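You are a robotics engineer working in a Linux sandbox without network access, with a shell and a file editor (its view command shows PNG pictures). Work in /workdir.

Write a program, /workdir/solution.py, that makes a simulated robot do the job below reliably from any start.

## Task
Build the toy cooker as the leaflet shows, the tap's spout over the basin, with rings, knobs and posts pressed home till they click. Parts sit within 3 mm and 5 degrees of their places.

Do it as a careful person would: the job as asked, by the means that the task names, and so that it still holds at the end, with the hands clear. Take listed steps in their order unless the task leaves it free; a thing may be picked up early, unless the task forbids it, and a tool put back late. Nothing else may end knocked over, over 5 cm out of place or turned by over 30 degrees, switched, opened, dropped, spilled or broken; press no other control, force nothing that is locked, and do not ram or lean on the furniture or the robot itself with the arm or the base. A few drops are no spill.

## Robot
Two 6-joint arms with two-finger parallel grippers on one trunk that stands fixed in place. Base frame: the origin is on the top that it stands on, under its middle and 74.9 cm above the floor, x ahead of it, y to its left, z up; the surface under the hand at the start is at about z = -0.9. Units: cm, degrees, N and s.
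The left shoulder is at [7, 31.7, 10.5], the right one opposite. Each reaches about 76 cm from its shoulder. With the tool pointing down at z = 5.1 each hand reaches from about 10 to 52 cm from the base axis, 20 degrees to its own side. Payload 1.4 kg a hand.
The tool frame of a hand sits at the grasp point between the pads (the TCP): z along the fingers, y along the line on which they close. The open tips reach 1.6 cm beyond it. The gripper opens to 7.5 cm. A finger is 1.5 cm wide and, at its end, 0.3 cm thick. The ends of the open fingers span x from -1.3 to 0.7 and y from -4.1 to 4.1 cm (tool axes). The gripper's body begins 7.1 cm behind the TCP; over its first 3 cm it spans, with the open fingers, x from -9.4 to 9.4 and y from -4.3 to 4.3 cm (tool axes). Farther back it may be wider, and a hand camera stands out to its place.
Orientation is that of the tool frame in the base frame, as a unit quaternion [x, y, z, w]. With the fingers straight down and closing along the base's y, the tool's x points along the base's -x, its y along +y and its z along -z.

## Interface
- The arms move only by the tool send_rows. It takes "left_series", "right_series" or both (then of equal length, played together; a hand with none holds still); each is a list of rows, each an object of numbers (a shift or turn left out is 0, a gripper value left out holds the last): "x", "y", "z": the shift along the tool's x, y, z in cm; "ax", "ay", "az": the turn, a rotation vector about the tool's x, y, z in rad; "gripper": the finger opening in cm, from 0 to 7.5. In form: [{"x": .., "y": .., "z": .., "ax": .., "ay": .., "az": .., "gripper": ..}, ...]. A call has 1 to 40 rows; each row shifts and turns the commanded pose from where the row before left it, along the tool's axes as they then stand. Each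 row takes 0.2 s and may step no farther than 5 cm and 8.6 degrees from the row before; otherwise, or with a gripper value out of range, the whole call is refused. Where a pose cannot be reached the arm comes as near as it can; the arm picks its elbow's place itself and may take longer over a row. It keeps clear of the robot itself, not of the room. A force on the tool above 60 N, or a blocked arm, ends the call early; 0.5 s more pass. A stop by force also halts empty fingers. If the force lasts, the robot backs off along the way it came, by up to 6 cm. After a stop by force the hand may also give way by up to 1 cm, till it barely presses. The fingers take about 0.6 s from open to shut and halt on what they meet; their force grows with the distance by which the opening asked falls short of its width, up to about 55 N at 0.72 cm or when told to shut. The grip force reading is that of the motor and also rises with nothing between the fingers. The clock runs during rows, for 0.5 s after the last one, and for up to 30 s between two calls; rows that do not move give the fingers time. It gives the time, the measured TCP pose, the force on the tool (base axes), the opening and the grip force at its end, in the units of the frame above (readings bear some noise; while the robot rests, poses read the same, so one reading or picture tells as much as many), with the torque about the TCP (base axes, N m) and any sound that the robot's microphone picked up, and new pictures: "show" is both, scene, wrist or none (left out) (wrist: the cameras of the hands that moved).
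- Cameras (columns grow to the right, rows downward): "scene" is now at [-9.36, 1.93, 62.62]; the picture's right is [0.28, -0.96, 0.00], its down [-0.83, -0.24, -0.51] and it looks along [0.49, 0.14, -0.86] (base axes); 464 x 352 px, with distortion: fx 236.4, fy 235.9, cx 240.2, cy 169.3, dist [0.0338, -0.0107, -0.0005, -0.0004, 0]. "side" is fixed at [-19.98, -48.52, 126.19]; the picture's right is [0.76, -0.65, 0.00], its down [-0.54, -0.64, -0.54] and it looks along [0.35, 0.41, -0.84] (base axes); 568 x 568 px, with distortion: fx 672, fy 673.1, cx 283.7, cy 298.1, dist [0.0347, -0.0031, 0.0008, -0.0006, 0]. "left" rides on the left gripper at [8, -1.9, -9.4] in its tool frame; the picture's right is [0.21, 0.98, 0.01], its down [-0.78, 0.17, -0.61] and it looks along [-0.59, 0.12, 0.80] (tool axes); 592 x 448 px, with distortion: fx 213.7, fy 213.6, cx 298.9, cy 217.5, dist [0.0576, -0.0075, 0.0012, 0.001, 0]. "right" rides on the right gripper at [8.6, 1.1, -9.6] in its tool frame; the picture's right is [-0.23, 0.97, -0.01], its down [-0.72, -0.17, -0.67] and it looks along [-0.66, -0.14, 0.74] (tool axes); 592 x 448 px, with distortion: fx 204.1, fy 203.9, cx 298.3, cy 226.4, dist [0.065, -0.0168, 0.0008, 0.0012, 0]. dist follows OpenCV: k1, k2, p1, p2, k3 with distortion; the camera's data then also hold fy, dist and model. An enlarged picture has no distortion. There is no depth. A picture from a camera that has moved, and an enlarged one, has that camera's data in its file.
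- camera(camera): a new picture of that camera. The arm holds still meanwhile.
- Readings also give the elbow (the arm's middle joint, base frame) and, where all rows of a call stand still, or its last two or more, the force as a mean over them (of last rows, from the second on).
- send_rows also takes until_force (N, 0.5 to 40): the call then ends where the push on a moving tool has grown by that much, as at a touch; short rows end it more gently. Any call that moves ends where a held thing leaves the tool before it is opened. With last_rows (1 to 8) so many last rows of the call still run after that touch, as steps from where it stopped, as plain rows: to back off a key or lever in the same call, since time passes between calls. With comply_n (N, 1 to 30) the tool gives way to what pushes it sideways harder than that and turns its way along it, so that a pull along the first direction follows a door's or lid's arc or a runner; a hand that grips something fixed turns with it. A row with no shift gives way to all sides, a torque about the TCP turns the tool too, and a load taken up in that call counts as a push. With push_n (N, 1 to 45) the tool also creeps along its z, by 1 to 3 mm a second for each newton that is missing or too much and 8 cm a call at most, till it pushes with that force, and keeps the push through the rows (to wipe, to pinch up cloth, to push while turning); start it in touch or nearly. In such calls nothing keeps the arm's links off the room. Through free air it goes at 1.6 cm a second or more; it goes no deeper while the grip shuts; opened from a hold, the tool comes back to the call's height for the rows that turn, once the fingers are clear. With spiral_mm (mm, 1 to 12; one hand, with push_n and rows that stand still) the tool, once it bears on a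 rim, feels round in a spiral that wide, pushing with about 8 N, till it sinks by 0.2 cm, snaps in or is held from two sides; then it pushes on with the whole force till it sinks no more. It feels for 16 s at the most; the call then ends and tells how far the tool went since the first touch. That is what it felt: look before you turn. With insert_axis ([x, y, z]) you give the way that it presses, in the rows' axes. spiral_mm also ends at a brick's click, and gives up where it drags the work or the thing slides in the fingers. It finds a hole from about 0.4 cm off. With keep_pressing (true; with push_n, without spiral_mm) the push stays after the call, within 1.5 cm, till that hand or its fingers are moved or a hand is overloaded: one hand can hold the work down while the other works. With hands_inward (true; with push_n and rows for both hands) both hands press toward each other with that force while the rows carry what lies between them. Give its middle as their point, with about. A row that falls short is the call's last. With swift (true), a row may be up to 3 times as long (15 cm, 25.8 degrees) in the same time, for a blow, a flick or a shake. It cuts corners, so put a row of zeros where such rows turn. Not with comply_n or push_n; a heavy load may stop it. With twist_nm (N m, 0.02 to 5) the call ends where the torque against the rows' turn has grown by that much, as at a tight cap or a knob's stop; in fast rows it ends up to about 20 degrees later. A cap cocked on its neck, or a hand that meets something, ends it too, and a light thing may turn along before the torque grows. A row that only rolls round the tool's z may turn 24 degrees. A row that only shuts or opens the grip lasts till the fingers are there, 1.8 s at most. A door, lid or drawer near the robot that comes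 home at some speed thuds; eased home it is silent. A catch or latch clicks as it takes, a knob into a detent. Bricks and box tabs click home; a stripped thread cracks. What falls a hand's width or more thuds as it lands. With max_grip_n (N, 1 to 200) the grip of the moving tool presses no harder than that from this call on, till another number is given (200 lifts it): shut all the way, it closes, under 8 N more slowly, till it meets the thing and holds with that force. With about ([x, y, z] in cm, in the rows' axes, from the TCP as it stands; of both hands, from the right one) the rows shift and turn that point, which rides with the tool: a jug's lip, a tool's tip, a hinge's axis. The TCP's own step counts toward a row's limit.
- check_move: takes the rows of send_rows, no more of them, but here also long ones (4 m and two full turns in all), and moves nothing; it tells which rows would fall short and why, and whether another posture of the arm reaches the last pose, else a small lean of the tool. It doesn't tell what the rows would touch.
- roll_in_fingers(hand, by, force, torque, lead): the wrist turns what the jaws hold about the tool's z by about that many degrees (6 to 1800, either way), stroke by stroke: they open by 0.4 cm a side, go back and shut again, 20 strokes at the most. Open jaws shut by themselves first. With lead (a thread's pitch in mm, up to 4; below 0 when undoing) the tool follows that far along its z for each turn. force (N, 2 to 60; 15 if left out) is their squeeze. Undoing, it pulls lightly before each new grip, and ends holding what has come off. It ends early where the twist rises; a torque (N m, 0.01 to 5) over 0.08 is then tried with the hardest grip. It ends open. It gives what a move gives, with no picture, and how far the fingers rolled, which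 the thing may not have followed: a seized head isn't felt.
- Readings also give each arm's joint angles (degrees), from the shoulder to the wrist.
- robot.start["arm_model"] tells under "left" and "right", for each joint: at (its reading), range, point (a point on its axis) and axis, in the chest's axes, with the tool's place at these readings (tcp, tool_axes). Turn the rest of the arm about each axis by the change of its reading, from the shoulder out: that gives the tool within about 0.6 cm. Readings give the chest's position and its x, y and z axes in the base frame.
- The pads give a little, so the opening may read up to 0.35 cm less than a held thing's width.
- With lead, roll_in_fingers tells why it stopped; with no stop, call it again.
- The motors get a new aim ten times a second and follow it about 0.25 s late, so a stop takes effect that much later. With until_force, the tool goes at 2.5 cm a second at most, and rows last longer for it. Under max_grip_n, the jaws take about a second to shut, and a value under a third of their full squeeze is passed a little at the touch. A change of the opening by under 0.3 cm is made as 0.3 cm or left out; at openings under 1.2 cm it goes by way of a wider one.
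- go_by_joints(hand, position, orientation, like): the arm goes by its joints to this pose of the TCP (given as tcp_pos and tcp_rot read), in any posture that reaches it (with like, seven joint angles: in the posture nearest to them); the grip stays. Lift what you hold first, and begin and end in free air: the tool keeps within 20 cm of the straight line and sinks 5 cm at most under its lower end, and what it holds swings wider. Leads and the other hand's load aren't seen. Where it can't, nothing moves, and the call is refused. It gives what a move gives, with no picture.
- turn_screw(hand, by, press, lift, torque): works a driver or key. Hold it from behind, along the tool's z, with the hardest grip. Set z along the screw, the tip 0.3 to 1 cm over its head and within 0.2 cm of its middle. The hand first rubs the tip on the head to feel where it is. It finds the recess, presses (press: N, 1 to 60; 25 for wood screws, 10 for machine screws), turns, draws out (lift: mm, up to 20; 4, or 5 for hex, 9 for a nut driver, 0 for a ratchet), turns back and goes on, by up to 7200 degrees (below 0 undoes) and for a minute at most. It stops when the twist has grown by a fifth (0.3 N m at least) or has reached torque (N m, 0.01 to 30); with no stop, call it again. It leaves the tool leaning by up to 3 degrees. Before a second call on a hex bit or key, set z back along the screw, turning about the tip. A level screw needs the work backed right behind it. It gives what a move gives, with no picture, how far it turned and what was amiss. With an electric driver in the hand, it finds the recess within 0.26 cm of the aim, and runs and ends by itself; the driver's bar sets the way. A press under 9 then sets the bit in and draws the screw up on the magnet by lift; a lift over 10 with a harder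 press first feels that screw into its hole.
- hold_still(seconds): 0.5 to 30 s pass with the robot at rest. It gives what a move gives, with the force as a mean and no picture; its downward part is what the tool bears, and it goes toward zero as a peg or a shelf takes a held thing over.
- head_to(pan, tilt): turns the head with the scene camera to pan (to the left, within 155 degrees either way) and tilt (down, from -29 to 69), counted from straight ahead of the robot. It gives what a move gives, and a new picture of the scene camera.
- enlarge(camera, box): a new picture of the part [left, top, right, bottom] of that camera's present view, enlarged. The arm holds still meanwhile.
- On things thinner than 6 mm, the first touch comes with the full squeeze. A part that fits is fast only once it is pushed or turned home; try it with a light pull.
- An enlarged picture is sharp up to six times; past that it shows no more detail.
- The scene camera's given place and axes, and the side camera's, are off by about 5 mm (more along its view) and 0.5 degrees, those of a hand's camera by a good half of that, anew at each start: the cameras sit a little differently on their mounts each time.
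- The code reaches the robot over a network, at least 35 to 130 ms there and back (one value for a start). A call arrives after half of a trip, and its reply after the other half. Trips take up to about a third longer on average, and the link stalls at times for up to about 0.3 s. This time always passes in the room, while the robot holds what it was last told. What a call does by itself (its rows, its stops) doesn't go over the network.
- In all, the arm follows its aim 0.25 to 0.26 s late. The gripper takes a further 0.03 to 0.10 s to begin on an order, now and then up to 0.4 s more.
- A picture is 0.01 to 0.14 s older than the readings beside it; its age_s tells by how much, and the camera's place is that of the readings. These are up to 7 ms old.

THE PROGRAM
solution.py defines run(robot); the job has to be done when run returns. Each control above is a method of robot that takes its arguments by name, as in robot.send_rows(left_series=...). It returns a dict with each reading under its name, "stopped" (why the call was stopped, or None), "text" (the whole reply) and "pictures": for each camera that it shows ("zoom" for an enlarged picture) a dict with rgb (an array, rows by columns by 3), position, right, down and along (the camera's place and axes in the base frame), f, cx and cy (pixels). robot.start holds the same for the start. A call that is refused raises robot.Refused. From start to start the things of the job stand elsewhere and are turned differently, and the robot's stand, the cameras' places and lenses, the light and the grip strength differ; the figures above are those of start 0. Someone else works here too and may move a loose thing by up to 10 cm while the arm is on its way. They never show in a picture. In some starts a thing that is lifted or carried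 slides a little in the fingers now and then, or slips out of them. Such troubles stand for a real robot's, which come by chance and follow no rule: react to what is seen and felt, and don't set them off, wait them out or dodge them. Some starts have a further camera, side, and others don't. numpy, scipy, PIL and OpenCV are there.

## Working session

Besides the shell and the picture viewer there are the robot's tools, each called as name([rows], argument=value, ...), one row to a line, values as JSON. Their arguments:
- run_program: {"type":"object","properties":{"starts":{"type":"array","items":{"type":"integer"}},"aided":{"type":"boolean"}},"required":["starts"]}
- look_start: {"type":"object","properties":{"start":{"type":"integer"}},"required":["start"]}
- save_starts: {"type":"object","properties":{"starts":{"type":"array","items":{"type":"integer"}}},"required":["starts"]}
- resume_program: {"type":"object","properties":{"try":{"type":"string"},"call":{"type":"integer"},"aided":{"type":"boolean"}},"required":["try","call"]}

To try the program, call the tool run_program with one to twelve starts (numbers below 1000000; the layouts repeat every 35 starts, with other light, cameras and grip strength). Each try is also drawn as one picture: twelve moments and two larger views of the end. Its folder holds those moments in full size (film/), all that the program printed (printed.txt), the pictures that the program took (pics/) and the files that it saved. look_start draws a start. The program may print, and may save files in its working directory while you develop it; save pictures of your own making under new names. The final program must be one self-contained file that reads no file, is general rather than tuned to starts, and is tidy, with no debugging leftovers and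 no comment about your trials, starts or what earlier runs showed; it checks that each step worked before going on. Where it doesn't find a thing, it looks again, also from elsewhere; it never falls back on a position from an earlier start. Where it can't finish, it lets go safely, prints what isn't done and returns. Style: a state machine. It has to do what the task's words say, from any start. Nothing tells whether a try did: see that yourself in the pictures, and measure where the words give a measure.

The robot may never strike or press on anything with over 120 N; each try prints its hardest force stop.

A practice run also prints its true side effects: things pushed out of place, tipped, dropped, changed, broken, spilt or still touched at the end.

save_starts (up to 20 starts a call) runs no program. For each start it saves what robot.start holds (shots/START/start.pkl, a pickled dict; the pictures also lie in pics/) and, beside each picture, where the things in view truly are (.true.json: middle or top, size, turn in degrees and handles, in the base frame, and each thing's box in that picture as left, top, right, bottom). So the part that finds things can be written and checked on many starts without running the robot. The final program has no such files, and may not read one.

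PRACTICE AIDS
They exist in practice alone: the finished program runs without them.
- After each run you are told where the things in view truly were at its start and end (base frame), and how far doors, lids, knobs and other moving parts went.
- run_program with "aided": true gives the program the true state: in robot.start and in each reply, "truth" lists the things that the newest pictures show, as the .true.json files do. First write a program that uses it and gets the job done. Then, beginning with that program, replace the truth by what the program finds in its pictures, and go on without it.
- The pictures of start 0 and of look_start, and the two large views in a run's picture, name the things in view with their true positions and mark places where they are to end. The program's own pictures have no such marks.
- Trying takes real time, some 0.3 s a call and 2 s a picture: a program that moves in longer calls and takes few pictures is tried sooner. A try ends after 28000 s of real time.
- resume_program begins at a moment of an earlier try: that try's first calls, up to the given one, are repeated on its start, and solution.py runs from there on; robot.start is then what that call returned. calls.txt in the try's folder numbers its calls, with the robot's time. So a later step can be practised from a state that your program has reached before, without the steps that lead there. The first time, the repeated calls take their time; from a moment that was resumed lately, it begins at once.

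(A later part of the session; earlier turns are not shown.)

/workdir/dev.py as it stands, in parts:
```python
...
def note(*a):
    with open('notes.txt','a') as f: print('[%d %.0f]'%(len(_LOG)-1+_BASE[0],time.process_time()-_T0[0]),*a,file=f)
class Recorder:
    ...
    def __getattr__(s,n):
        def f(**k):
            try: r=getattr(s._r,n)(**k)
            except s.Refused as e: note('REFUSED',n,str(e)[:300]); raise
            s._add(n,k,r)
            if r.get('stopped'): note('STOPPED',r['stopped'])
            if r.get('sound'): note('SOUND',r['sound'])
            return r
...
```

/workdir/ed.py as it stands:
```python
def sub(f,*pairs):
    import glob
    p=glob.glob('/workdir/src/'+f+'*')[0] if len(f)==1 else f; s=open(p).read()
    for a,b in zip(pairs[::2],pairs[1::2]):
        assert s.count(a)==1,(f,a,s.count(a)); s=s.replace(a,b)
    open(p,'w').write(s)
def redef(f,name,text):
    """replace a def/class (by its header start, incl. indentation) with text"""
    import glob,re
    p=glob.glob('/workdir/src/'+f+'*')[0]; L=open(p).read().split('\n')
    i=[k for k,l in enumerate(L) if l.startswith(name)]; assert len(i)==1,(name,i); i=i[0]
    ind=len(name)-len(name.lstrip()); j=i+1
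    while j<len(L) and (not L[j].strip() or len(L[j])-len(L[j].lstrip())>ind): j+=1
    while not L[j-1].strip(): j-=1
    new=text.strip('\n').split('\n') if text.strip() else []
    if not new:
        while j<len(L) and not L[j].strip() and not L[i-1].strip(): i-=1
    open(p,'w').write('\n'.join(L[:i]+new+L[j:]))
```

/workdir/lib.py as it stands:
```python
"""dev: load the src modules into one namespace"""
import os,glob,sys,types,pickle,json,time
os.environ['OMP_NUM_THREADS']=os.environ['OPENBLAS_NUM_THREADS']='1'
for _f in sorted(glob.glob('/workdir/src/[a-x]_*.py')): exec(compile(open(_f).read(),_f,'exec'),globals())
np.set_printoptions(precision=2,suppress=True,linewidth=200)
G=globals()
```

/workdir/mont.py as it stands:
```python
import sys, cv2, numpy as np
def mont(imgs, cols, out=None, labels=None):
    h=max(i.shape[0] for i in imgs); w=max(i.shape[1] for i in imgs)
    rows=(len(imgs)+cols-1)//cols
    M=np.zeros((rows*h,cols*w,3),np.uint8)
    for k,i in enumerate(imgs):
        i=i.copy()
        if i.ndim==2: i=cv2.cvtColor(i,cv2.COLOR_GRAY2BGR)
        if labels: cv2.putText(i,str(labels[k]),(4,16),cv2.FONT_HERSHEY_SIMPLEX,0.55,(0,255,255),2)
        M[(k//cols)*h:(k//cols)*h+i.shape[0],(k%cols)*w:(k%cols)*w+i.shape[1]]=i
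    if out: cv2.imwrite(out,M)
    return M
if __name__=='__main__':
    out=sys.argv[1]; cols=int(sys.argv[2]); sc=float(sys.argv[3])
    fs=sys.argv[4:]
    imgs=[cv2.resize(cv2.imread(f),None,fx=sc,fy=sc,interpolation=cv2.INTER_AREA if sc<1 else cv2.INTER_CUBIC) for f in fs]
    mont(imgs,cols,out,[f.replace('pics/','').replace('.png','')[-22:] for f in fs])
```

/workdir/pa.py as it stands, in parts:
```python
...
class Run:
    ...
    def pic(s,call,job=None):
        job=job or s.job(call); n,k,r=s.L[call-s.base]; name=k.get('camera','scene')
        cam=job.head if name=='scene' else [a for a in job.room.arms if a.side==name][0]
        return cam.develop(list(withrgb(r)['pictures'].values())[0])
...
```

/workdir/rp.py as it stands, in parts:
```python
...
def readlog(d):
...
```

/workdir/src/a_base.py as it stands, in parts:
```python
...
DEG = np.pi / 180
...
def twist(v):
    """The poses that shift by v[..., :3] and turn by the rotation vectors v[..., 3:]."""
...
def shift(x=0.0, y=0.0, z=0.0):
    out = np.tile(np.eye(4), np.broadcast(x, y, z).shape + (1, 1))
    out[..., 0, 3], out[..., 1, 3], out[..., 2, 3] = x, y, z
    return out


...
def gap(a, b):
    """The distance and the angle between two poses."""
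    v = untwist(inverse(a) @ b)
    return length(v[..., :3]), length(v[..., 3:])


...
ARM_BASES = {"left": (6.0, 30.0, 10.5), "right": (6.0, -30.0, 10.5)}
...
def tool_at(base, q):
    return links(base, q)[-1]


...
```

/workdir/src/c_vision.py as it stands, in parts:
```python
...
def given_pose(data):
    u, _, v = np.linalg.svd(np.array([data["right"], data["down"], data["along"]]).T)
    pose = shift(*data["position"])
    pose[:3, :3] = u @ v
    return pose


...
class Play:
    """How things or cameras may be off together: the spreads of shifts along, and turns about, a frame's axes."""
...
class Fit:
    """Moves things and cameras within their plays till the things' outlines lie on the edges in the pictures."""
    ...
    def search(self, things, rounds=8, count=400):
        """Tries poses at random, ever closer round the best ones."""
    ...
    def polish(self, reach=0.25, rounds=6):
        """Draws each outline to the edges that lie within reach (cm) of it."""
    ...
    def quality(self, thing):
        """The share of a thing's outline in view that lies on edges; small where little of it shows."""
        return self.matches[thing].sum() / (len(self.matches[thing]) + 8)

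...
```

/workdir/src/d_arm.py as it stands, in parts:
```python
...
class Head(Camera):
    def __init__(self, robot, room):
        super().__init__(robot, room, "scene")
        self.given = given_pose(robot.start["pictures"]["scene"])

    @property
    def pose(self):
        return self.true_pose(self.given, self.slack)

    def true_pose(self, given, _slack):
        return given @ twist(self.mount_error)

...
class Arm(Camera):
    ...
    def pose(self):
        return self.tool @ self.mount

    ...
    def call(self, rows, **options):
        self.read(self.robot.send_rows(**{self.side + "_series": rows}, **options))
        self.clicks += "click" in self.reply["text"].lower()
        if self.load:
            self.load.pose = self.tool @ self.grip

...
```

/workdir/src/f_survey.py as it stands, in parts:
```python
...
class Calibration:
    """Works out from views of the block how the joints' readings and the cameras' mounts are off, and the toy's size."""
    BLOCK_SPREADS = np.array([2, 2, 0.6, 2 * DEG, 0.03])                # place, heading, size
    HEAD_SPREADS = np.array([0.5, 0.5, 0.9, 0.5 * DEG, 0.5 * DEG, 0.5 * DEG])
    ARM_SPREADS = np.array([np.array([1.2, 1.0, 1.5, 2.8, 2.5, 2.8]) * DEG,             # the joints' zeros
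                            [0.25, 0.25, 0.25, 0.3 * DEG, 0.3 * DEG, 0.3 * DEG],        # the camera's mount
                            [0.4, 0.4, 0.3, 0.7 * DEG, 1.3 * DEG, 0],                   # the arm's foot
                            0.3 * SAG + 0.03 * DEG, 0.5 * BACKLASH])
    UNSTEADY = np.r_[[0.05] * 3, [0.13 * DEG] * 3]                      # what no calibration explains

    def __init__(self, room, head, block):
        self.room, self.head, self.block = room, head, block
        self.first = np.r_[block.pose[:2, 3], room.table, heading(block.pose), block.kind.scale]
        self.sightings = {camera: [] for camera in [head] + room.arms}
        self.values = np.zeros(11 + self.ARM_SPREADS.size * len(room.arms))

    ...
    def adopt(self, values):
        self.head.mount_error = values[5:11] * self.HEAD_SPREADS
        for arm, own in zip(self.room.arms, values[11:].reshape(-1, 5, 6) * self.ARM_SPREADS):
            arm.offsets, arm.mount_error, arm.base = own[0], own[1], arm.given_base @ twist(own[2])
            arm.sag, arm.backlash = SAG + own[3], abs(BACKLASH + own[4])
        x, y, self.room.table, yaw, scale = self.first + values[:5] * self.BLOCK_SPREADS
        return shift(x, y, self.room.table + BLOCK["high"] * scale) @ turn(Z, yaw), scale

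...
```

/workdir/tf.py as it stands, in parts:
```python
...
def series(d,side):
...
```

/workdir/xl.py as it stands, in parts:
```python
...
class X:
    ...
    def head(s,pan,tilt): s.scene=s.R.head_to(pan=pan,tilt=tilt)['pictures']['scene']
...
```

```bash
cd /workdir; for s in 12 27; do grep -v "  enter\|  lower\|sight\|==\|at grasp" runs/014_start$s/notes.txt | tail -n +12 | cut -c1-170; done
```

```text
[74 28] CHOSE basin 1.0 right 1 home tilt 8
[77 28] locate basin q 0.82 c 0.94 [0.02 0.1  0.03 0.   0.   0.  ]
[81 28] locate basin q 0.81 c 0.96 [ 0.01 -0.02  0.    0.    0.    0.  ]
[83 28] width 5.35 5.5089362324954605 [ 0.14  0.03  0.12 -0.13  0.37 -0.08]
[89 29] measure q 0.87 0.71 n 295 266 blk [ 0.03  0.08  0.02 -0.02 -0.04  0.01] part [-0.   -0.04  0.01  0.01 -0.04 -0.02]
[93 29] measure q 0.84 0.75 n 296 266 blk [ 0.01 -0.02  0.03 -0.   -0.01 -0.12] part [-0.    0.01 -0.01  0.01  0.02  0.01]
[111 30] measure q 0.81 0.82 n 263 211 blk [-0.05  0.05  0.05  0.06  0.02  0.12] part [-0.07  0.04 -0.02  0.07  0.16  0.12]
[111 30] SEATED basin [-0.01 -0.   -0.08  0.12  0.08 -0.  ]
[113 31] CHOSE ring 2.1 right 0 home tilt 0
[116 31] locate ring q 0.66 c 0.56 [ 0.05  0.07 -0.14  0.    0.    0.  ]
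[120 31] locate ring q 0.65 c 0.59 [ 0.06 -0.03  0.04  0.    0.    0.  ]
[122 31] width 5.22 5.3121885099063375 [ 0.02 -0.02  0.    0.08  0.04  0.13]
[128 32] measure q 0.79 0.68 n 257 349 blk [ 0.02 -0.04 -0.05  0.   -0.    0.04] part [-0.04 -0.07  0.12 -0.23  1.01 -0.  ]
[132 32] measure q 0.78 0.69 n 264 350 blk [-0.02 -0.04 -0.01 -0.03  0.08 -0.05] part [-0.06 -0.02 -0.05  0.22  0.29 -0.  ]
[147 33]   push 6 [-0.03  0.01 -0.02 -0.17 -0.02  0.06] [-0.9 -1.3  3. ] [0.05, 0.0, 0.04] 0
[148 33]   push 12 [-0.02  0.09 -0.22  0.15  0.45  0.44] [-0.2 -1.4 10.9] [0.15, 0.42, 0.09] 0
[149 33]   push 19 [-0.06 -0.01 -0.3   0.16  0.45  0.23] [ 1.4  0.8 19.3] [0.04, 0.21, 0.0] 0
[150 33]   push 26 [-0.05 -0.03 -0.37  0.11 -0.02  0.2 ] [-0.3  1.5 25.4] [-0.19, 0.35, 0.12] 0
[151 33]   push 33 [-0.22 -0.02 -0.73  0.09  0.6   0.2 ] [ 0.7  0.3 30. ] [-0.16, 0.29, 0.07] 0
[152 33]   push 40 [-0.2  -0.04 -0.87 -0.07  0.18 -0.01] [-1.5 -0.4 35.8] [-0.2, 0.19, 0.08] 0
[153 33]   push 46 [-0.2  -0.   -0.96 -0.13  0.34 -0.01] [-3.3 -2.4 42.6] [0.04, 0.08, 0.04] 0
[154 33]   push 50 [-0.28  0.03 -1.03 -0.07  0.54 -0.02] [-1.3 -1.9 51.3] [0.07, 0.17, 0.02] 0
[161 33] measure q 0.81 0.66 n 225 390 blk [-0.07  0.07  0.03 -0.04 -0.04  0.12] part [-0.01  0.07 -0.02  0.57  1.44  0.13]
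[161 33] SEATED ring [ 0.03  0.   -0.06  1.34  0.89  0.  ]
[163 33] CHOSE ring 2.1 right 0 home tilt 0
[166 34] locate ring q 0.60 c 0.52 [ 0.08  0.02 -0.06  0.    0.    0.  ]
[170 34] locate ring q 0.63 c 0.56 [-0.01 -0.04  0.03  0.    0.    0.  ]
[175 34] width 5.16 5.3121885099063375 [ 0.01 -0.03  0.12  0.    0.19 -0.02]
[182 35] measure q 0.63 0.52 n 178 388 blk [ 0.06 -0.03 -0.03  0.02  0.01 -0.07] part [-0.06 -0.01  0.1   0.22  0.67 -0.  ]
[186 35] measure q 0.61 0.53 n 169 389 blk [ 0.01  0.    0.02 -0.01  0.01 -0.04] part [-0.04  0.03  0.03  0.08  0.21 -0.  ]
[202 36]   push 6 [-0.3  -0.08 -0.03 -0.19  1.41 -0.08] [ 0.4 -1.   4.2] [0.09, 0.01, -0.01] 0
[203 36]   push 12 [-0.18 -0.11 -0.24 -0.28  0.85  0.06] [ 1.8  1.3 12.7] [0.04, 0.23, -0.01] 0
[204 36]   push 19 [-0.07 -0.14 -0.3  -0.38  0.54  0.07] [ 1.6  4.  16.9] [-0.88, 0.76, 0.2] 0
[205 36]   push 26 [-0.23 -0.04 -0.56 -0.6   0.7   0.07] [-0.1 -0.8 25.9] [-0.28, 0.37, 0.07] 0
[206 36]   push 33 [-0.26 -0.03 -0.91 -0.5   1.16 -0.  ] [ 1.6  2.8 33.5] [-0.81, 0.79, 0.15] 0
[207 36]   push 40 [-0.26 -0.03 -1.   -0.56  0.85 -0.1 ] [ 0.4  0.1 38. ] [-1.25, 1.08, 0.12] 0
[208 36]   push 46 [-0.24 -0.05 -1.11 -0.61  0.95 -0.15] [-3.4 -1.5 43.6] [-0.92, 0.56, 0.05] 0
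[209 36]   push 50 [-0.28  0.03 -1.24 -0.38  0.7   0.06] [-1.7 -1.4 49.1] [-0.92, 0.72, 0.02] 0
[215 36] measure q 0.70 0.50 n 153 393 blk [ 0.03 -0.08  0.   -0.03 -0.02 -0.01] part [ 0.09 -0.12 -0.16  0.32  0.7  -0.01]
[215 36] SEATED ring [ 0.   -0.07 -0.16  0.77  0.2  -0.  ]
[217 37] CHOSE red knob 1.9 right 0 home tilt 0
[220 37] locate red knob q 0.61 c 0.81 [0.05 0.1  0.04 0.   0.   0.  ]
[224 37] locate red knob q 0.60 c 0.82 [0.04 0.01 0.04 0.   0.   0.  ]
[229 37] width 2.66 2.7544681162477302 [ 0.05  0.04 -0.01 -0.16 -0.18 -0.01]
[235 37] measure q 0.43 0.46 n 161 118 blk [-0.04  0.08  0.02  0.01 -0.   -0.01] part [-0.04 -0.04 -0.02  0.05  0.36 -0.01]
[239 38] measure q 0.51 0.42 n 135 114 blk [ 0.02  0.01 -0.01  0.01  0.02 -0.07] part [ 0.01  0.01 -0.01  0.19  0.26  0.  ]
[256 38]   push 6 [-0.06 -0.11  0.01 -0.54  0.84 -0.01] [ 0.5 -0.2  5.6] [0.0, -0.02, -0.06] 0
[257 38]   push 12 [ 0.03 -0.02 -0.13 -0.2   0.39  0.27] [ 3.1  0.  11.8] [0.08, 0.23, -0.01] 0
[258 38]   push 19 [ 0.06 -0.06 -0.25 -0.38  0.12  0.07] [-2.  -1.7 15.4] [0.03, 0.48, 0.09] 0
[259 38]   push 26 [-0.11 -0.09 -0.41 -0.54  0.1   0.07] [ 0.2 -0.1 24.5] [-0.03, 0.25, 0.07] 0
[260 38]   push 33 [-0.23 -0.09 -0.88 -0.46  0.92  0.08] [ 0.   0.9 30.2] [-0.06, 0.33, 0.08] 0
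[261 38]   push 40 [-0.21 -0.1  -1.01 -0.52  0.68  0.03] [ 0.1 -0.4 39.5] [-0.25, 0.43, 0.07] 0
[262 38]   push 46 [-0.2  -0.12 -1.08 -0.78  0.74  0.03] [ 0.9 -0.6 45.7] [-0.4, 0.4, 0.07] 0
[263 38]   push 50 [-0.19 -0.13 -1.14 -0.83  0.49  0.04] [-0.6  0.3 48.6] [-0.37, 0.5, 0.03] 0
[270 39] measure q 0.48 0.39 n 96 145 blk [-0.07 -0.07  0.01 -0.    0.01  0.16] part [-0.03 -0.03  0.03 -0.1   0.5   0.16]
[270 39] SEATED red knob [0.02 0.02 0.02 0.19 0.46 0.  ]
[272 39] CHOSE red knob 2.0 right 0 home tilt 0
[275 39] locate red knob q 0.63 c 0.81 [-0.02  0.03  0.01  0.    0.    0.  ]
[279 39] locate red knob q 0.60 c 0.87 [-0.03  0.07  0.03  0.    0.    0.  ]
[282 39] width 2.66 2.7544681162477302 [-0.06 -0.03  0.   -0.13 -0.03  0.1 ]
[288 40] measure q 0.58 0.50 n 143 100 blk [ 0.07  0.11 -0.01  0.02 -0.02 -0.13] part [ 0.   -0.03 -0.01 -0.11  0.57  0.01]
[293 41] measure q 0.75 0.58 n 137 115 blk [ 0.05 -0.05 -0.01  0.01 -0.    0.  ] part [ 0.03  0.01  0.01  0.18 -0.01  0.  ]
[310 41]   push 6 [-0.12  0.09  0.06 -0.31  0.84  0.11] [4.  2.  5.6] [0.04, 0.01, 0.04] 0
[311 41]   push 12 [ 0.05  0.09 -0.09 -0.3   0.26  0.02] [-1.9 -2.7 10.5] [-0.08, 0.15, -0.03] 0
[312 41]   push 19 [-0.03  0.07 -0.25 -0.14 -0.02  0.15] [ 2.1 -0.8 20. ] [-0.05, 0.4, 0.03] 0
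[313 41]   push 26 [ 0.04 -0.   -0.39 -0.13 -0.02  0.  ] [-2.2 -0.6 23. ] [0.09, 0.23, -0.02] 0
[314 41]   push 33 [-0.18 -0.08 -0.89 -0.36  0.71 -0.09] [ 0.7  1.2 30.8] [-0.07, 0.18, 0.0] 0
[315 41]   push 40 [-0.21  0.07 -1.09 -0.37  0.71  0.12] [-1.7 -1.5 36.4] [0.04, 0.22, -0.06] 0
[316 41]   push 46 [-0.22  0.06 -1.22 -0.29  0.47  0.12] [-1.3  0.1 43.3] [-0.26, 0.39, 0.01] 0
[317 41]   push 50 [-0.21  0.1  -1.32 -0.19  0.45  0.12] [-0.2 -0.2 48.9] [-0.15, 0.24, -0.01] 0
[324 42] measure q 0.76 0.64 n 118 195 blk [-0.12  0.05 -0.01 -0.01  0.05  0.16] part [-0.1   0.07 -0.01  0.01  0.53  0.16]
[324 42] SEATED red knob [0.   0.01 0.01 0.17 0.45 0.  ]
[326 42] CHOSE blue knob 2.2 right 1 home tilt 8
[329 42] locate blue knob q 0.58 c 0.85 [0.02 0.08 0.04 0.   0.   0.  ]
[333 42] locate blue knob q 0.58 c 0.87 [ 0.   -0.03  0.02  0.    0.    0.  ]
[336 42] width 2.66 2.7544681162477302 [ 0.07 -0.03  0.15  0.02  0.32  0.05]
[342 43] measure q 0.78 0.57 n 167 120 blk [ 0.17  0.    0.05  0.01 -0.   -0.07] part [ 0.04 -0.02  0.03 -0.08  0.34 -0.03]
[346 43] measure q 0.83 0.54 n 137 121 blk [-0.04 -0.06 -0.01  0.01  0.01 -0.  ] part [-0.02 -0.01 -0.02 -0.    0.27  0.01]
[361 44]   push 6 [-0.3  -0.14 -0.06 -0.64  0.8  -0.13] [-0.5 -0.6  5.6] [0.09, -0.03, 0.02] 0
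[362 44]   push 12 [-0.29 -0.08 -0.26 -0.36  0.52  0.  ] [ 2.2  2.1 12.2] [-0.07, 0.29, 0.05] 0
[363 44]   push 19 [-0.16  0.02 -0.4  -0.02  0.13  0.09] [-1.7 -1.7 17.1] [-0.19, 0.13, 0.03] 0
[364 44]   push 26 [-0.32 -0.13 -0.68 -0.69  0.91  0.28] [ 0.2  1.4 24.6] [0.07, -0.07, 0.05] 0
[365 44]   push 33 [-0.35 -0.04 -1.24 -0.6   0.93  0.4 ] [ 0.4  0.7 32.3] [-0.37, 0.09, 0.05] 0
[366 44]   push 40 [-0.39 -0.04 -1.41 -0.47  0.5   0.22] [ 0.9  0.6 40.6] [-0.33, -0.03, 0.11] 0
[367 44]   push 46 [-0.36 -0.02 -1.52 -0.46  0.5   0.22] [-0.3  0.3 47.7] [-0.34, -0.07, 0.03] 0
[368 44]   push 50 [-0.37 -0.01 -1.54 -0.38  0.51  0.23] [-2.3  0.2 45.6] [-0.44, -0.1, 0.1] 0
[374 44] measure q 0.89 0.62 n 126 184 blk [-0.07  0.05 -0.02 -0.01  0.02 -0.05] part [-0.05  0.07 -0.03 -0.1   0.63 -0.05]
[374 44] SEATED blue knob [ 0.    0.02 -0.   -0.05  0.61 -0.  ]
[376 45] CHOSE post 1.6 left 10 home tilt 30
[380 45] locate post q 0.63 c 0.98 [ 0.03 -0.09 -0.02 -0.46  1.17 -0.45]
[385 46] locate post q 0.62 c 0.98 [-0.02 -0.02  0.06  0.22 -0.02 -0.4 ]
[390 46] width 1.69 1.7707295033021122 [-0.    0.01  0.08  0.24  0.03  0.27]
[396 47] measure q 0.87 0.68 n 164 172 blk [ 0.06 -0.27 -0.07  0.    0.   -0.15] part [ 0.03  0.1   0.05 -0.27 -0.05  0.12]
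[400 47] measure q 0.82 0.72 n 117 170 blk [ 0.03 -0.03 -0.03 -0.01 -0.05 -0.08] part [ 0.01 -0.01 -0.   -0.04 -0.04 -0.09]
[415 47]   push 6 [-0.27 -0.6   0.01 -1.08  0.95 -0.35] [-0.3  2.2  7.2] [-0.82, -0.38, 0.05] 0
[416 47]   push 12 [-0.35 -0.69 -0.1  -1.01  0.71 -0.22] [ 2.  -3.3 14.3] [0.36, 0.08, -0.05] 0
[417 47]   push 19 [-0.45 -0.55 -0.19 -0.83  1.07 -0.05] [-1.1  2.5 17.9] [0.14, 0.18, -0.03] 0
[418 47]   push 26 [-0.77 -0.89 -0.93 -1.51  1.76 -0.17] [ 1.7 -3.1 26.3] [0.7, 0.32, -0.21] 0
[419 47]   push 33 [-0.81 -0.87 -1.05 -1.42  1.75 -0.16] [-1.3  3.5 31.5] [0.59, 0.4, -0.13] 0
[420 47]   push 40 [-0.86 -1.13 -1.22 -1.61  1.76 -0.38] [-1.1  1.2 41.2] [0.51, 0.46, -0.27] 0
[421 47] STOPPED stopped in row 8 (left hand): the arm was blocked; the commanded pose is now the measured one
[421 47] TROUBLE the left arm was stopped: stopped in row 8 (left hand): the arm was blocked; the commanded pose is now the measured one
[74 29] CHOSE basin 2.5 left 3 home tilt 24
[77 29] locate basin q 0.81 c 0.95 [ 0.05 -0.14 -0.03  0.    0.    0.  ]
[81 29] locate basin q 0.81 c 0.97 [ 0.01 -0.02  0.04  0.    0.    0.  ]
[86 29] width 5.21 5.44507473506583 [-0.13 -0.11 -0.19 -0.04 -0.34  0.14]
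[92 30] measure q 0.82 0.73 n 528 266 blk [-0.    0.   -0.02 -0.01 -0.02  0.02] part [ 0.03  0.05  0.01 -0.02 -0.2   0.02]
[97 30] measure q 0.46 0.60 n 382 262 blk [-0.02 -0.1   0.04 -0.06  0.02 -0.07] part [-0.05 -0.11  0.04 -0.13  0.23 -0.04]
[115 31] measure q 0.81 0.84 n 372 291 blk [ 0.    0.06 -0.   -0.01 -0.    0.09] part [-0.02  0.08 -0.    0.37 -0.08  0.11]
[115 31] SEATED basin [-0.03  0.03 -0.    0.38  0.1   0.02]
[117 31] NO WAY tap
[117 32] CHOSE ring 2.2 left 1 home tilt 8
[120 32] locate ring q 0.64 c 0.55 [ 0.04 -0.14 -0.15  0.    0.    0.  ]
[123 32] locate ring q 0.61 c 0.58 [-0.   -0.01  0.04  0.    0.    0.  ]
[126 32] width 5.16 5.250607780242051 [ 0.04 -0.03  0.03 -0.07  0.09 -0.07]
[133 33] measure q 0.40 0.62 n 311 267 blk [ 0.05  0.01 -0.01 -0.02  0.03  0.01] part [ 0.09  0.02  0.11  0.81 -0.35  0.06]
[138 33] measure q 0.52 0.63 n 276 266 blk [ 0.   -0.04 -0.03  0.02 -0.04 -0.08] part [-0.04  0.   -0.    0.53  0.13 -0.03]
[152 34]   push 6 [-0.25  0.14 -0.09  0.29  1.12  0.19] [ 0.6 -1.5  5.9] [-0.12, -0.82, 0.02] 0
[153 34]   push 12 [-0.2   0.08 -0.17  0.13  0.97  0.13] [-2.7 -1.2 13.2] [0.17, -0.57, 0.15] 0
[154 34]   push 19 [-0.29 -0.02 -0.2  -0.12  0.95  0.02] [ 1.1 -0.2 18.5] [0.24, 0.27, 0.02] 0
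[155 34]   push 26 [-0.31 -0.12 -0.43 -0.11  0.94 -0.14] [ 3.3 -0.7 26.3] [0.05, 0.22, -0.06] 0
[156 34]   push 33 [-0.29 -0.15 -0.83 -0.22  1.24 -0.17] [ 0.4  0.4 32.3] [0.27, 0.98, -0.07] 0
[157 34]   push 40 [-0.32 -0.1  -0.89 -0.26  0.9  -0.19] [ 3.  -0.9 40.9] [0.21, 0.66, -0.02] 0
[158 34]   push 46 [-0.27 -0.13 -0.94 -0.36  0.69 -0.19] [-0.5  0.  43.8] [0.15, 0.83, -0.13] 0
[159 34]   push 50 [-0.29 -0.13 -1.01 -0.36  0.69 -0.1 ] [-4.   0.4 48.6] [0.13, 0.31, -0.12] 0
[166 34] measure q 0.80 0.66 n 358 315 blk [-0.04  0.03  0.04  0.04  0.04  0.03] part [-0.03 -0.01 -0.01  0.99 -0.16  0.03]
[166 34] SEATED ring [ 0.03 -0.02 -0.04  0.95  0.23  0.  ]
[168 34] CHOSE ring 4.8 right 5 home tilt 40
[171 35] locate ring q 0.61 c 0.48 [ 0.16 -0.05  0.02  0.    0.    0.  ]
[175 35] locate ring q 0.61 c 0.48 [ 0.07 -0.04  0.04  0.    0.    0.  ]
[180 35] width 5.13 5.250607780242051 [ 0.16 -0.01 -0.02  0.09  0.47 -0.05]
[187 36] measure q 0.69 0.51 n 350 276 blk [ 0.12 -0.07 -0.1   0.04 -0.02 -0.14] part [-0.06 -0.1  -0.02 -0.13  0.51 -0.1 ]
[191 36] measure q 0.79 0.58 n 297 273 blk [-0.01  0.04  0.05  0.08  0.01  0.09] part [-0.06  0.    0.05  0.1  -0.12  0.15]
[205 36]   push 6 [-0.15 -0.13 -0.17 -0.64  0.72 -0.06] [0.7 2.1 8. ] [0.28, -0.09, 0.0] 0
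[206 36]   push 12 [-0.19 -0.13 -0.25 -0.53  0.53  0.09] [ 1.8  0.8 10.7] [0.02, -0.05, -0.03] 0
[207 37]   push 19 [-0.33 -0.25 -0.52 -0.92  0.87  0.2 ] [-3.7 -4.4 18.9] [0.33, -0.35, -0.07] 0
[208 37]   push 26 [-0.67 -0.5  -1.46 -1.69  1.86 -0.02] [ 1.5  1.4 24.5] [0.13, -0.39, 0.06] 0
[209 37] STOPPED stopped in row 11 (right hand): the arm was blocked; the commanded pose is now the measured one
[209 37] TROUBLE the right arm was stopped: stopped in row 11 (right hand): the arm was blocked; the commanded pose is now the measured one
```

```bash
cd /workdir && cat > tsnd.py <<'EOF'
from rp import *
for d in sys.argv[1:]:
    L=readlog('/workdir/runs/'+d); keys=set(L[1][2])
    for i,(n,k,r) in enumerate(L):
        if n=='send_rows':
            ex=[l for l in r['text'].split('\n') if not l.startswith(('time','left','right','chest','head'))]
            if ex: print(d,i,ex,{a:r[a] for a in set(r)-keys if 'mean' not in a and 'allow' not in a})
EOF
python3 tsnd.py 014_start12 014_start27; grep -n "tap" runs/014_start27/notes.txt; awk -F'[][ ]' '$2>=132 && $2<=147 || $2>=400&&$2<=415' runs/014_start12/notes.txt | cut -c1-120
```

```text
014_start12 148 ['heard: snap'] {'heard': 'snap'}
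014_start12 203 ['heard: snap'] {'heard': 'snap'}
014_start12 257 ['heard: snap'] {'heard': 'snap'}
014_start12 312 ['heard: snap'] {'heard': 'snap'}
014_start12 362 ['heard: snap'] {'heard': 'snap'}
014_start12 413 ['heard: snap'] {'heard': 'snap'}
014_start12 421 ['stops so far: 1', 'stopped in row 8 (left hand): the arm was blocked; the commanded pose is now the measured one'] {'stops so far': 1, 'stopped in row 8 (left hand)': 'the arm was blocked; the commanded pose is now the measured one'}
014_start27 152 ['heard: snap'] {'heard': 'snap'}
014_start27 205 ['heard: snap'] {'heard': 'snap'}
014_start27 209 ['stops so far: 1', 'stopped in row 11 (right hand): the arm was blocked; the commanded pose is now the measured one'] {'stops so far': 1, 'stopped in row 11 (right hand)': 'the arm was blocked; the commanded pose is now the measured one'}
36:[74 28] tap [array([  8.14, -20.43,  -0.19])]
61:[117 31] NO WAY tap
[132 32] measure q 0.78 0.69 n 264 350 blk [-0.02 -0.04 -0.01 -0.03  0.08 -0.05] part [-0.06 -0.02 -0.05  0.22  0.29 -0.
[133 32]   enter [-0.02  0.08  0.99  0.43 -0.06 -0.21] 0.24 [ 0.  -0.1  0.8]
[134 32]   enter [ 0.03 -0.03  0.91 -0.21 -0.12 -0.22] 0.31 [-0.8  0.   0.1]
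[135 32]   enter [-0.01 -0.01  0.78 -0.23  0.13  0.17] 0.33 [-0.1 -0.5  0.3]
[136 32]   enter [-0.11 -0.01  0.5  -0.2   0.23  0.2 ] 0.20 [ 0.8 -0.2 -0.7]
[137 32]   enter [-0.06  0.    0.47 -0.15  0.08  0.18] 0.32 [-1.   0.1  0.7]
[138 32]   enter [ 0.1   0.02  0.24 -0.03 -0.22  0.15] 0.24 [-0.6  0.7  0.9]
[139 32]   enter [ 0.04 -0.06  0.08  0.25 -0.22  0.02] 0.23 [-1.2  0.5 -0.6]
[140 32]   enter [ 0.04 -0.06 -0.18  0.    0.03 -0.12] 0.27 [ 0.  -0.4  0. ]
[141 32]   enter [-0.06 -0.02 -0.46 -0.01  0.03 -0.12] 0.29 [ 0.3 -0.4  0.2]
[142 32]   lower [-0.11 -0.01  0.5   0.    0.13 -0.12] 0.02 [-1.  -0.4 -0.7]
[143 33]   lower [-0.03 -0.02  0.23  0.02 -0.12 -0.11] 0.26 [1.2 0.6 0.4]
[144 33]   lower [-0.03 -0.01  0.    0.02 -0.12 -0.11] 0.43 [1.6 1.  2.7]
[145 33]   lower [-0.03 -0.   -0.05  0.02 -0.12 -0.21] 0.78 [1.3 2.4 7.5]
[147 33]   push 6 [-0.03  0.01 -0.02 -0.17 -0.02  0.06] [-0.9 -1.3  3. ] [0.05, 0.0, 0.04] 0
[400 47] measure q 0.82 0.72 n 117 170 blk [ 0.03 -0.03 -0.03 -0.01 -0.05 -0.08] part [ 0.01 -0.01 -0.   -0.04 -0.04 -0.
[401 47]   enter [-0.27  0.06  0.4  -0.26  0.54 -0.11] -0.35 [ 0.5 -1.2  0.7]
[402 47]   enter [-0.14  0.09  0.15 -0.05  0.21 -0.13] -0.45 [ 1.  -1.4 -0.1]
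[403 47]   enter [-0.03  0.04  0.05  0.05  0.16 -0.12] -0.40 [ 0.8 -2.4  1.2]
[404 47]   enter [ 0.03  0.02 -0.1   0.14 -0.29  0.38] -0.25 [ 0.6 -1.6  1.2]
[405 47]   enter [-0.01 -0.02 -0.24  0.09 -0.23  0.21] -0.09 [-0.9  2.1 -0.8]
[406 47]   enter [ 0.05  0.   -0.34  0.17 -0.31  0.18] 0.11 [-2.4  2.9 -1.2]
[407 47]   enter [-0.02 -0.05 -0.72 -0.18  0.19  0.18] 0.03 [-0.6 -1.6  0.6]
[408 47]   lower [ 0.01 -0.03  1.54 -0.16  0.17  0.08] -0.10 [ 1.1 -1.  -0.3]
[409 47]   lower [-0.01 -0.02  0.54 -0.1   0.26  0.03] -0.20 [ 1.2 -1.9  0.4]
[410 47]   lower [ 0.01 -0.02  0.32  0.22 -0.14 -0.01] 0.12 [ 1.8 -2.7  3.2]
[411 47]   lower [ 0.05 -0.04  0.27  0.24 -0.3  -0.07] 0.47 [ 1.4 -1.6  3.3]
[412 47]   lower [ 0.02 -0.04  0.27  0.32 -0.38 -0.12] 0.87 [ 0.5 -3.3  6.9]
[413 47]   lower [ 0.06 -0.05  0.16  0.34 -0.54 -0.07] 1.15 [ 1.1 -1.8  3.5]
[415 47]   push 6 [-0.27 -0.6   0.01 -1.08  0.95 -0.35] [-0.3  2.2  7.2] [-0.82, -0.38, 0.05] 0
```

```bash
cd /workdir && cat > t5.py <<'EOF'
from tf import *
for d,side,cs,row in (('014_start12','left',(420,421),8),('014_start27','right',(208,209),11),('014_start12','right',(368,317),0),('014_start27','left',(159,),0)):
    base=shift(*ARM_BASES[side]); S={s[0]:s for s in series(d,side)}
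    for c in cs:
        stop=row and c==cs[1]; cmd=S[c][1][row-1 if stop else -1]; q=S[c-1 if stop else c][2]
        print(d,side,c,'STOP' if stop else '',(cmd-q)/DEG,np.array(gap(tool_at(base,cmd),tool_at(base,q)))/(1,DEG))
EOF
python3 t5.py; python3 mont.py v/a.png 3 0.7 runs/014_start12/ov/233_measure_{1,2}.jpg runs/014_start27/ov/131_measure_2.jpg;  python3 mont.py v/b.png 2 0.7 runs/014_start12/ov/233_measure_0.jpg runs/014_start27/ov/131_measure_0.jpg
```

```text
014_start12 left 420  [ 0.34 13.23  9.2  12.87  6.73 -0.28] [17.83 35.99]
014_start12 left 421 STOP [ 0.37 14.74 10.98 13.77  7.15 -0.6 ] [19.89 40.24]
014_start27 right 208  [-0.11  9.86  6.86 18.66  2.84  0.78] [17.96 35.43]
014_start27 right 209 STOP [-0.23 12.98 10.04 20.03  3.7   1.17] [22.4  43.11]
014_start12 right 368  [ 0.05 14.12  8.93 -3.75 -0.4   0.8 ] [14.5  19.29]
014_start12 right 317  [  0.16  13.34   8.6  -11.05  -3.57   0.15] [12.27 11.45]
014_start27 left 159  [ 0.24 12.43  8.51 -7.24 -4.34  1.01] [11.69 14.19][ WARN:0@0.018] global loadsave.cpp:275 findDecoder imread_('runs/014_start27/ov/131_measure_2.jpg'): can't open/read file: check file path/integrity
Traceback (most recent call last):
  File "/workdir/mont.py", line 16, in <module>
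    imgs=[cv2.resize(cv2.imread(f),None,fx=sc,fy=sc,interpolation=cv2.INTER_AREA if sc<1 else cv2.INTER_CUBIC) for f in fs]
          ~~~~~~~~~~^^^^^^^^^^^^^^^^^^^^^^^^^^^^^^^^^^^^^^^^^^^^^^^^^^^^^^^^^^^^^^^^^^^^^^^^^^^^^^^^^^^^^^^^^^
cv2.error: OpenCV(4.12.0) /io/opencv/modules/imgproc/src/resize.cpp:4208: error: (-215:Assertion failed) !ssize.empty() in function 'resize'

[ WARN:0@0.019] global loadsave.cpp:275 findDecoder imread_('runs/014_start27/ov/131_measure_0.jpg'): can't open/read file: check file path/integrity
Traceback (most recent call last):
  File "/workdir/mont.py", line 16, in <module>
    imgs=[cv2.resize(cv2.imread(f),None,fx=sc,fy=sc,interpolation=cv2.INTER_AREA if sc<1 else cv2.INTER_CUBIC) for f in fs]
          ~~~~~~~~~~^^^^^^^^^^^^^^^^^^^^^^^^^^^^^^^^^^^^^^^^^^^^^^^^^^^^^^^^^^^^^^^^^^^^^^^^^^^^^^^^^^^^^^^^^^
cv2.error: OpenCV(4.12.0) /io/opencv/modules/imgproc/src/resize.cpp:4208: error: (-215:Assertion failed) !ssize.empty() in function 'resize'
```

View /workdir/v/a.png

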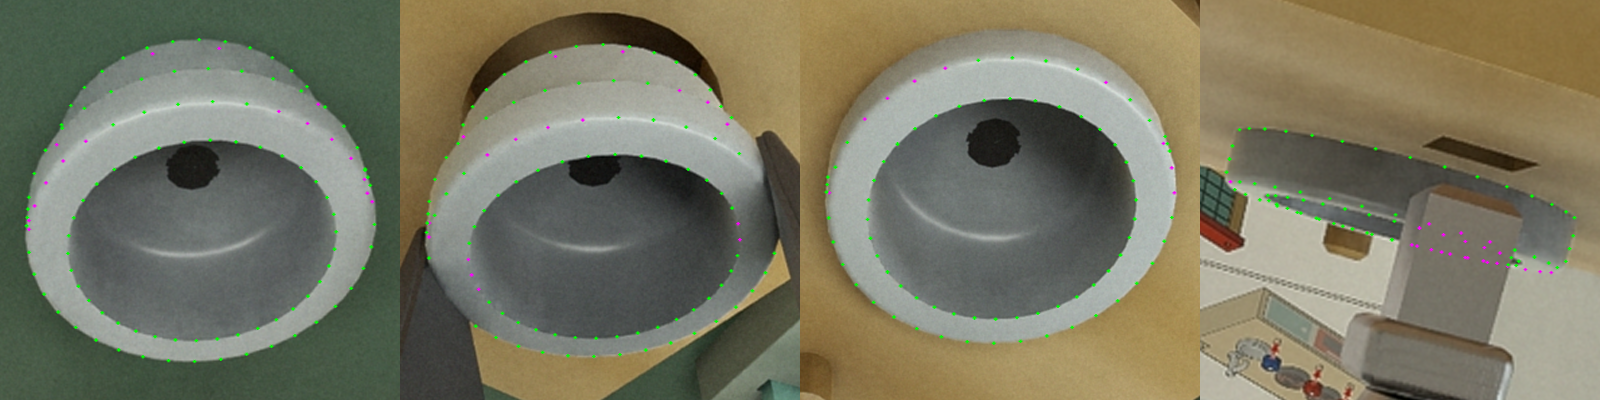

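View /workdir/v/b.png

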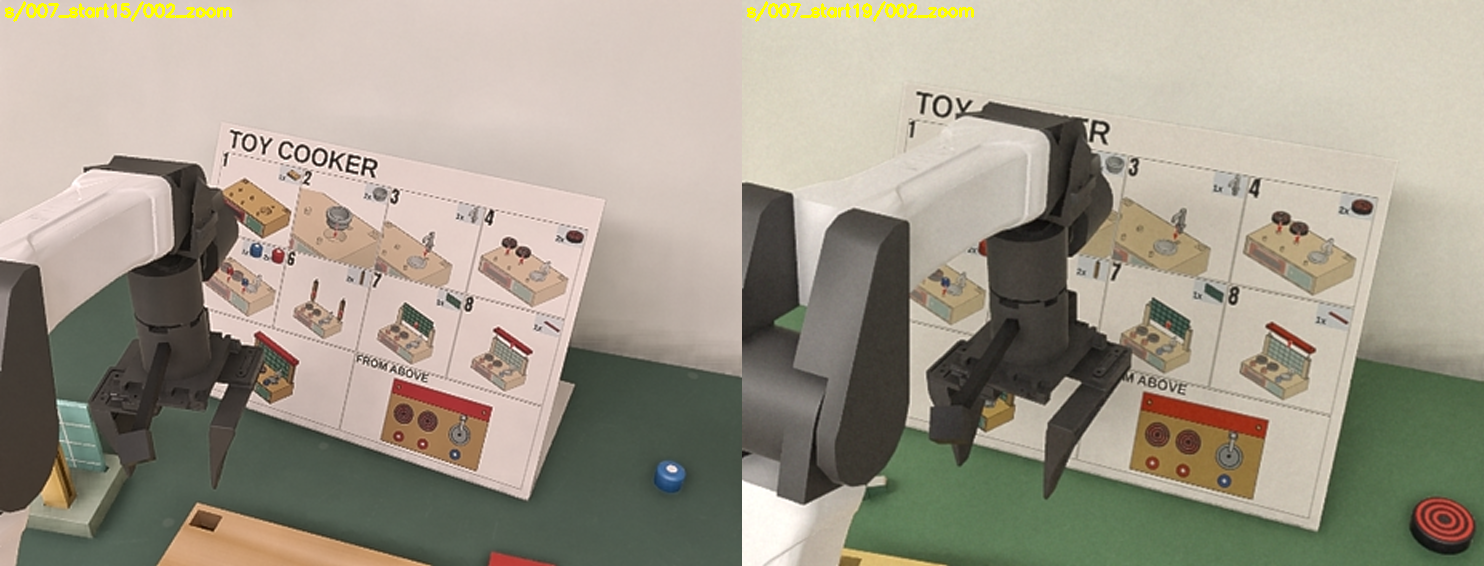

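```bash
cd /workdir && rm v/a.png v/b.png; python3 mont.py v/a.png 3 0.55 runs/014_start12/ov/233_measure_{1,2}.jpg runs/014_start27/ov/13[01]_measure_2.jpg;  python3 mont.py v/b.png 2 0.6 runs/014_start12/ov/233_measure_0.jpg runs/014_start27/ov/13[01]_measure_0.jpg
```

```text
(no output)
```

View /workdir/v/a.png

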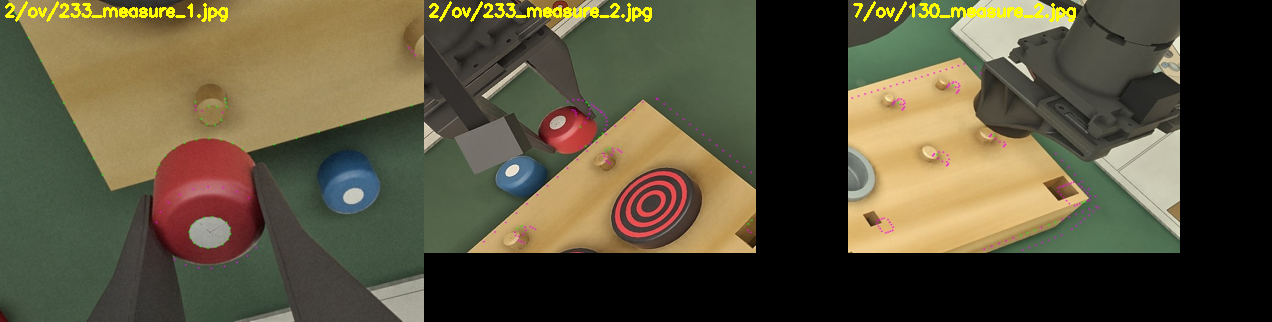

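View /workdir/v/b.png

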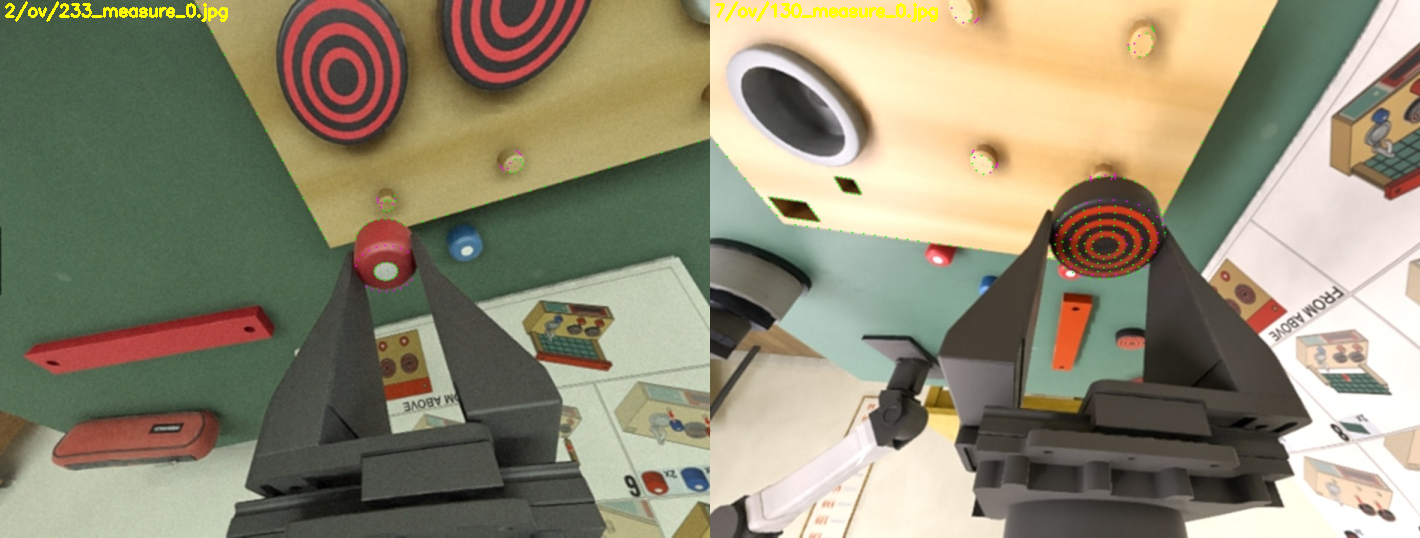

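```bash
cd /workdir && cat > t5.py <<'EOF'
from fd import *
for d in ('014_start12','014_start27'):
    R=Run(d)
    for c,(n,k,r) in enumerate(R.L):
        if c>75 and n=='enlarge' and k['camera']=='scene':
            job=R.job(c); p=R.pic(c,job); b=job.room.block; pl=Play([p],shift(*b.pose[:3,3]),(.6,.6,0),0)
            f=Fit([p],[b],[pl],job.room.things).search([b]).polish()
            print(d,c,R.L[c-1][0],'pan %.0f tilt %.0f'%(np.degrees(np.arctan2(p.pose[1,2],p.pose[0,2])),np.degrees(np.arcsin(-p.pose[2,2]))),'q %.2f'%f.quality(b),(f.values*pl.spreads)[:2],list(r['pictures'].values())[0].get('age_s'))
EOF
python3 t5.py
```

```text
014_start12 89 enlarge pan -0 tilt 56 q 0.72 [-0.   -0.02] 0.04
014_start12 93 enlarge pan -0 tilt 56 q 0.75 [-0.01 -0.02] 0.019
014_start12 111 head_to pan -28 tilt 68 q 0.65 [-0.29 -0.63] 0.044
014_start12 128 enlarge pan -28 tilt 68 q 0.62 [-0.22 -0.46] 0.039
014_start12 132 enlarge pan -28 tilt 68 q 0.62 [-0.22 -0.46] 0.027
014_start12 161 head_to pan 43 tilt 68 q 0.63 [-0.63  0.79] 0.045
014_start12 182 head_to pan -68 tilt 53 q 0.43 [-0.48 -1.24] 0.014
014_start12 186 enlarge pan -68 tilt 53 q 0.32 [-0.3  -0.25] 0.017
014_start12 215 enlarge pan -68 tilt 53 q 0.36 [-0.17  0.36] 0.028
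014_start12 235 enlarge pan -68 tilt 53 q 0.68 [-0.38 -1.35] 0.024
014_start12 239 enlarge pan -68 tilt 53 q 0.67 [-0.4  -1.34] 0.039
014_start12 270 head_to pan -76 tilt 51 q 0.56 [-0.48 -1.44] 0.023
014_start12 288 enlarge pan -76 tilt 51 q 0.47 [-0.35 -0.43] 0.019
014_start12 293 head_to pan 21 tilt 65 q 0.61 [-0.39  0.39] 0.028
014_start12 324 head_to pan 36 tilt 50 q 0.47 [-0.31  0.67] 0.033
014_start12 342 enlarge pan 36 tilt 50 q 0.73 [-0.36  0.8 ] 0.016
014_start12 346 enlarge pan 36 tilt 50 q 0.72 [-0.37  0.8 ] 0.021
014_start12 374 enlarge pan 36 tilt 50 q 0.68 [-0.37  0.81] 0.044
014_start12 396 enlarge pan 36 tilt 50 q 0.76 [-0.27  0.75] 0.036
014_start12 400 enlarge pan 36 tilt 50 q 0.56 [-0.28  0.74] 0.037
014_start27 92 enlarge pan 0 tilt 56 q 0.87 [ 0.   -0.01] 0.036
014_start27 97 head_to pan 86 tilt 67 q 0.65 [ 1.37 -0.9 ] 0.026
014_start27 115 head_to pan -19 tilt 67 q 0.75 [0.18 0.31] 0.043
014_start27 133 head_to pan 62 tilt 45 q 0.73 [ 0.49 -1.03] 0.043
014_start27 138 head_to pan 77 tilt 45 q 0.70 [ 0.83 -1.13] 0.042
014_start27 166 head_to pan 47 tilt 46 q 0.73 [ 0.23 -0.85] 0.043
014_start27 187 head_to pan 49 tilt 62 q 0.57 [ 0.6  -0.76] 0.037
014_start27 191 enlarge pan 50 tilt 62 q 0.64 [ 0.59 -0.78] 0.022
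```

```bash
cd /workdir && python3 - <<'EOF'
from ed import *
sub('d','''        self.given = given_pose(robot.start["pictures"]["scene"])
''','''        self.base, self.given = np.eye(4), given_pose(robot.start["pictures"]["scene"])
''','return given @ twist(self.mount_error)','return self.base @ given @ twist(self.mount_error)',
'''self.clicks += "click" in self.reply["text"].lower()''','''self.clicks += any(word in str(self.reply.get("heard")) for word in ("snap", "click"))''')
sub('f','''    HEAD_SPREADS = np.array([0.5, 0.5, 0.9, 0.5 * DEG, 0.5 * DEG, 0.5 * DEG])
''','''    HEAD_SPREADS = np.array([[0.5, 0.5, 0.9, 0.5 * DEG, 0.5 * DEG, 0.5 * DEG],          # the camera's mount
                             [0.8, 0.8, 0.2, 0.7 * DEG, 1.0 * DEG, 0]])                 # the mast's foot
''','np.zeros(11 + self','np.zeros(17 + self',
'''        self.head.mount_error = values[5:11] * self.HEAD_SPREADS
''','''        own = values[5:17].reshape(2, 6) * self.HEAD_SPREADS
        self.head.mount_error, self.head.base = own[0], twist(own[1])
''','values[11:].reshape','values[17:].reshape')
sub('dev.py',"if r.get('sound'): note('SOUND',r['sound'])","if r.get('heard'): note('HEARD',r['heard'])")
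EOF
cat > t5.py <<'EOF'
from fd import *
from mont import mont
R=Run('014_start12')
mont([cv2.resize(R.pic(i).rgb[:,:,::-1],None,fx=.9,fy=.9) for i in (120,385,399)],3,'/workdir/v/a.png')
EOF
python3 t5.py
```

```text
(no output)
```

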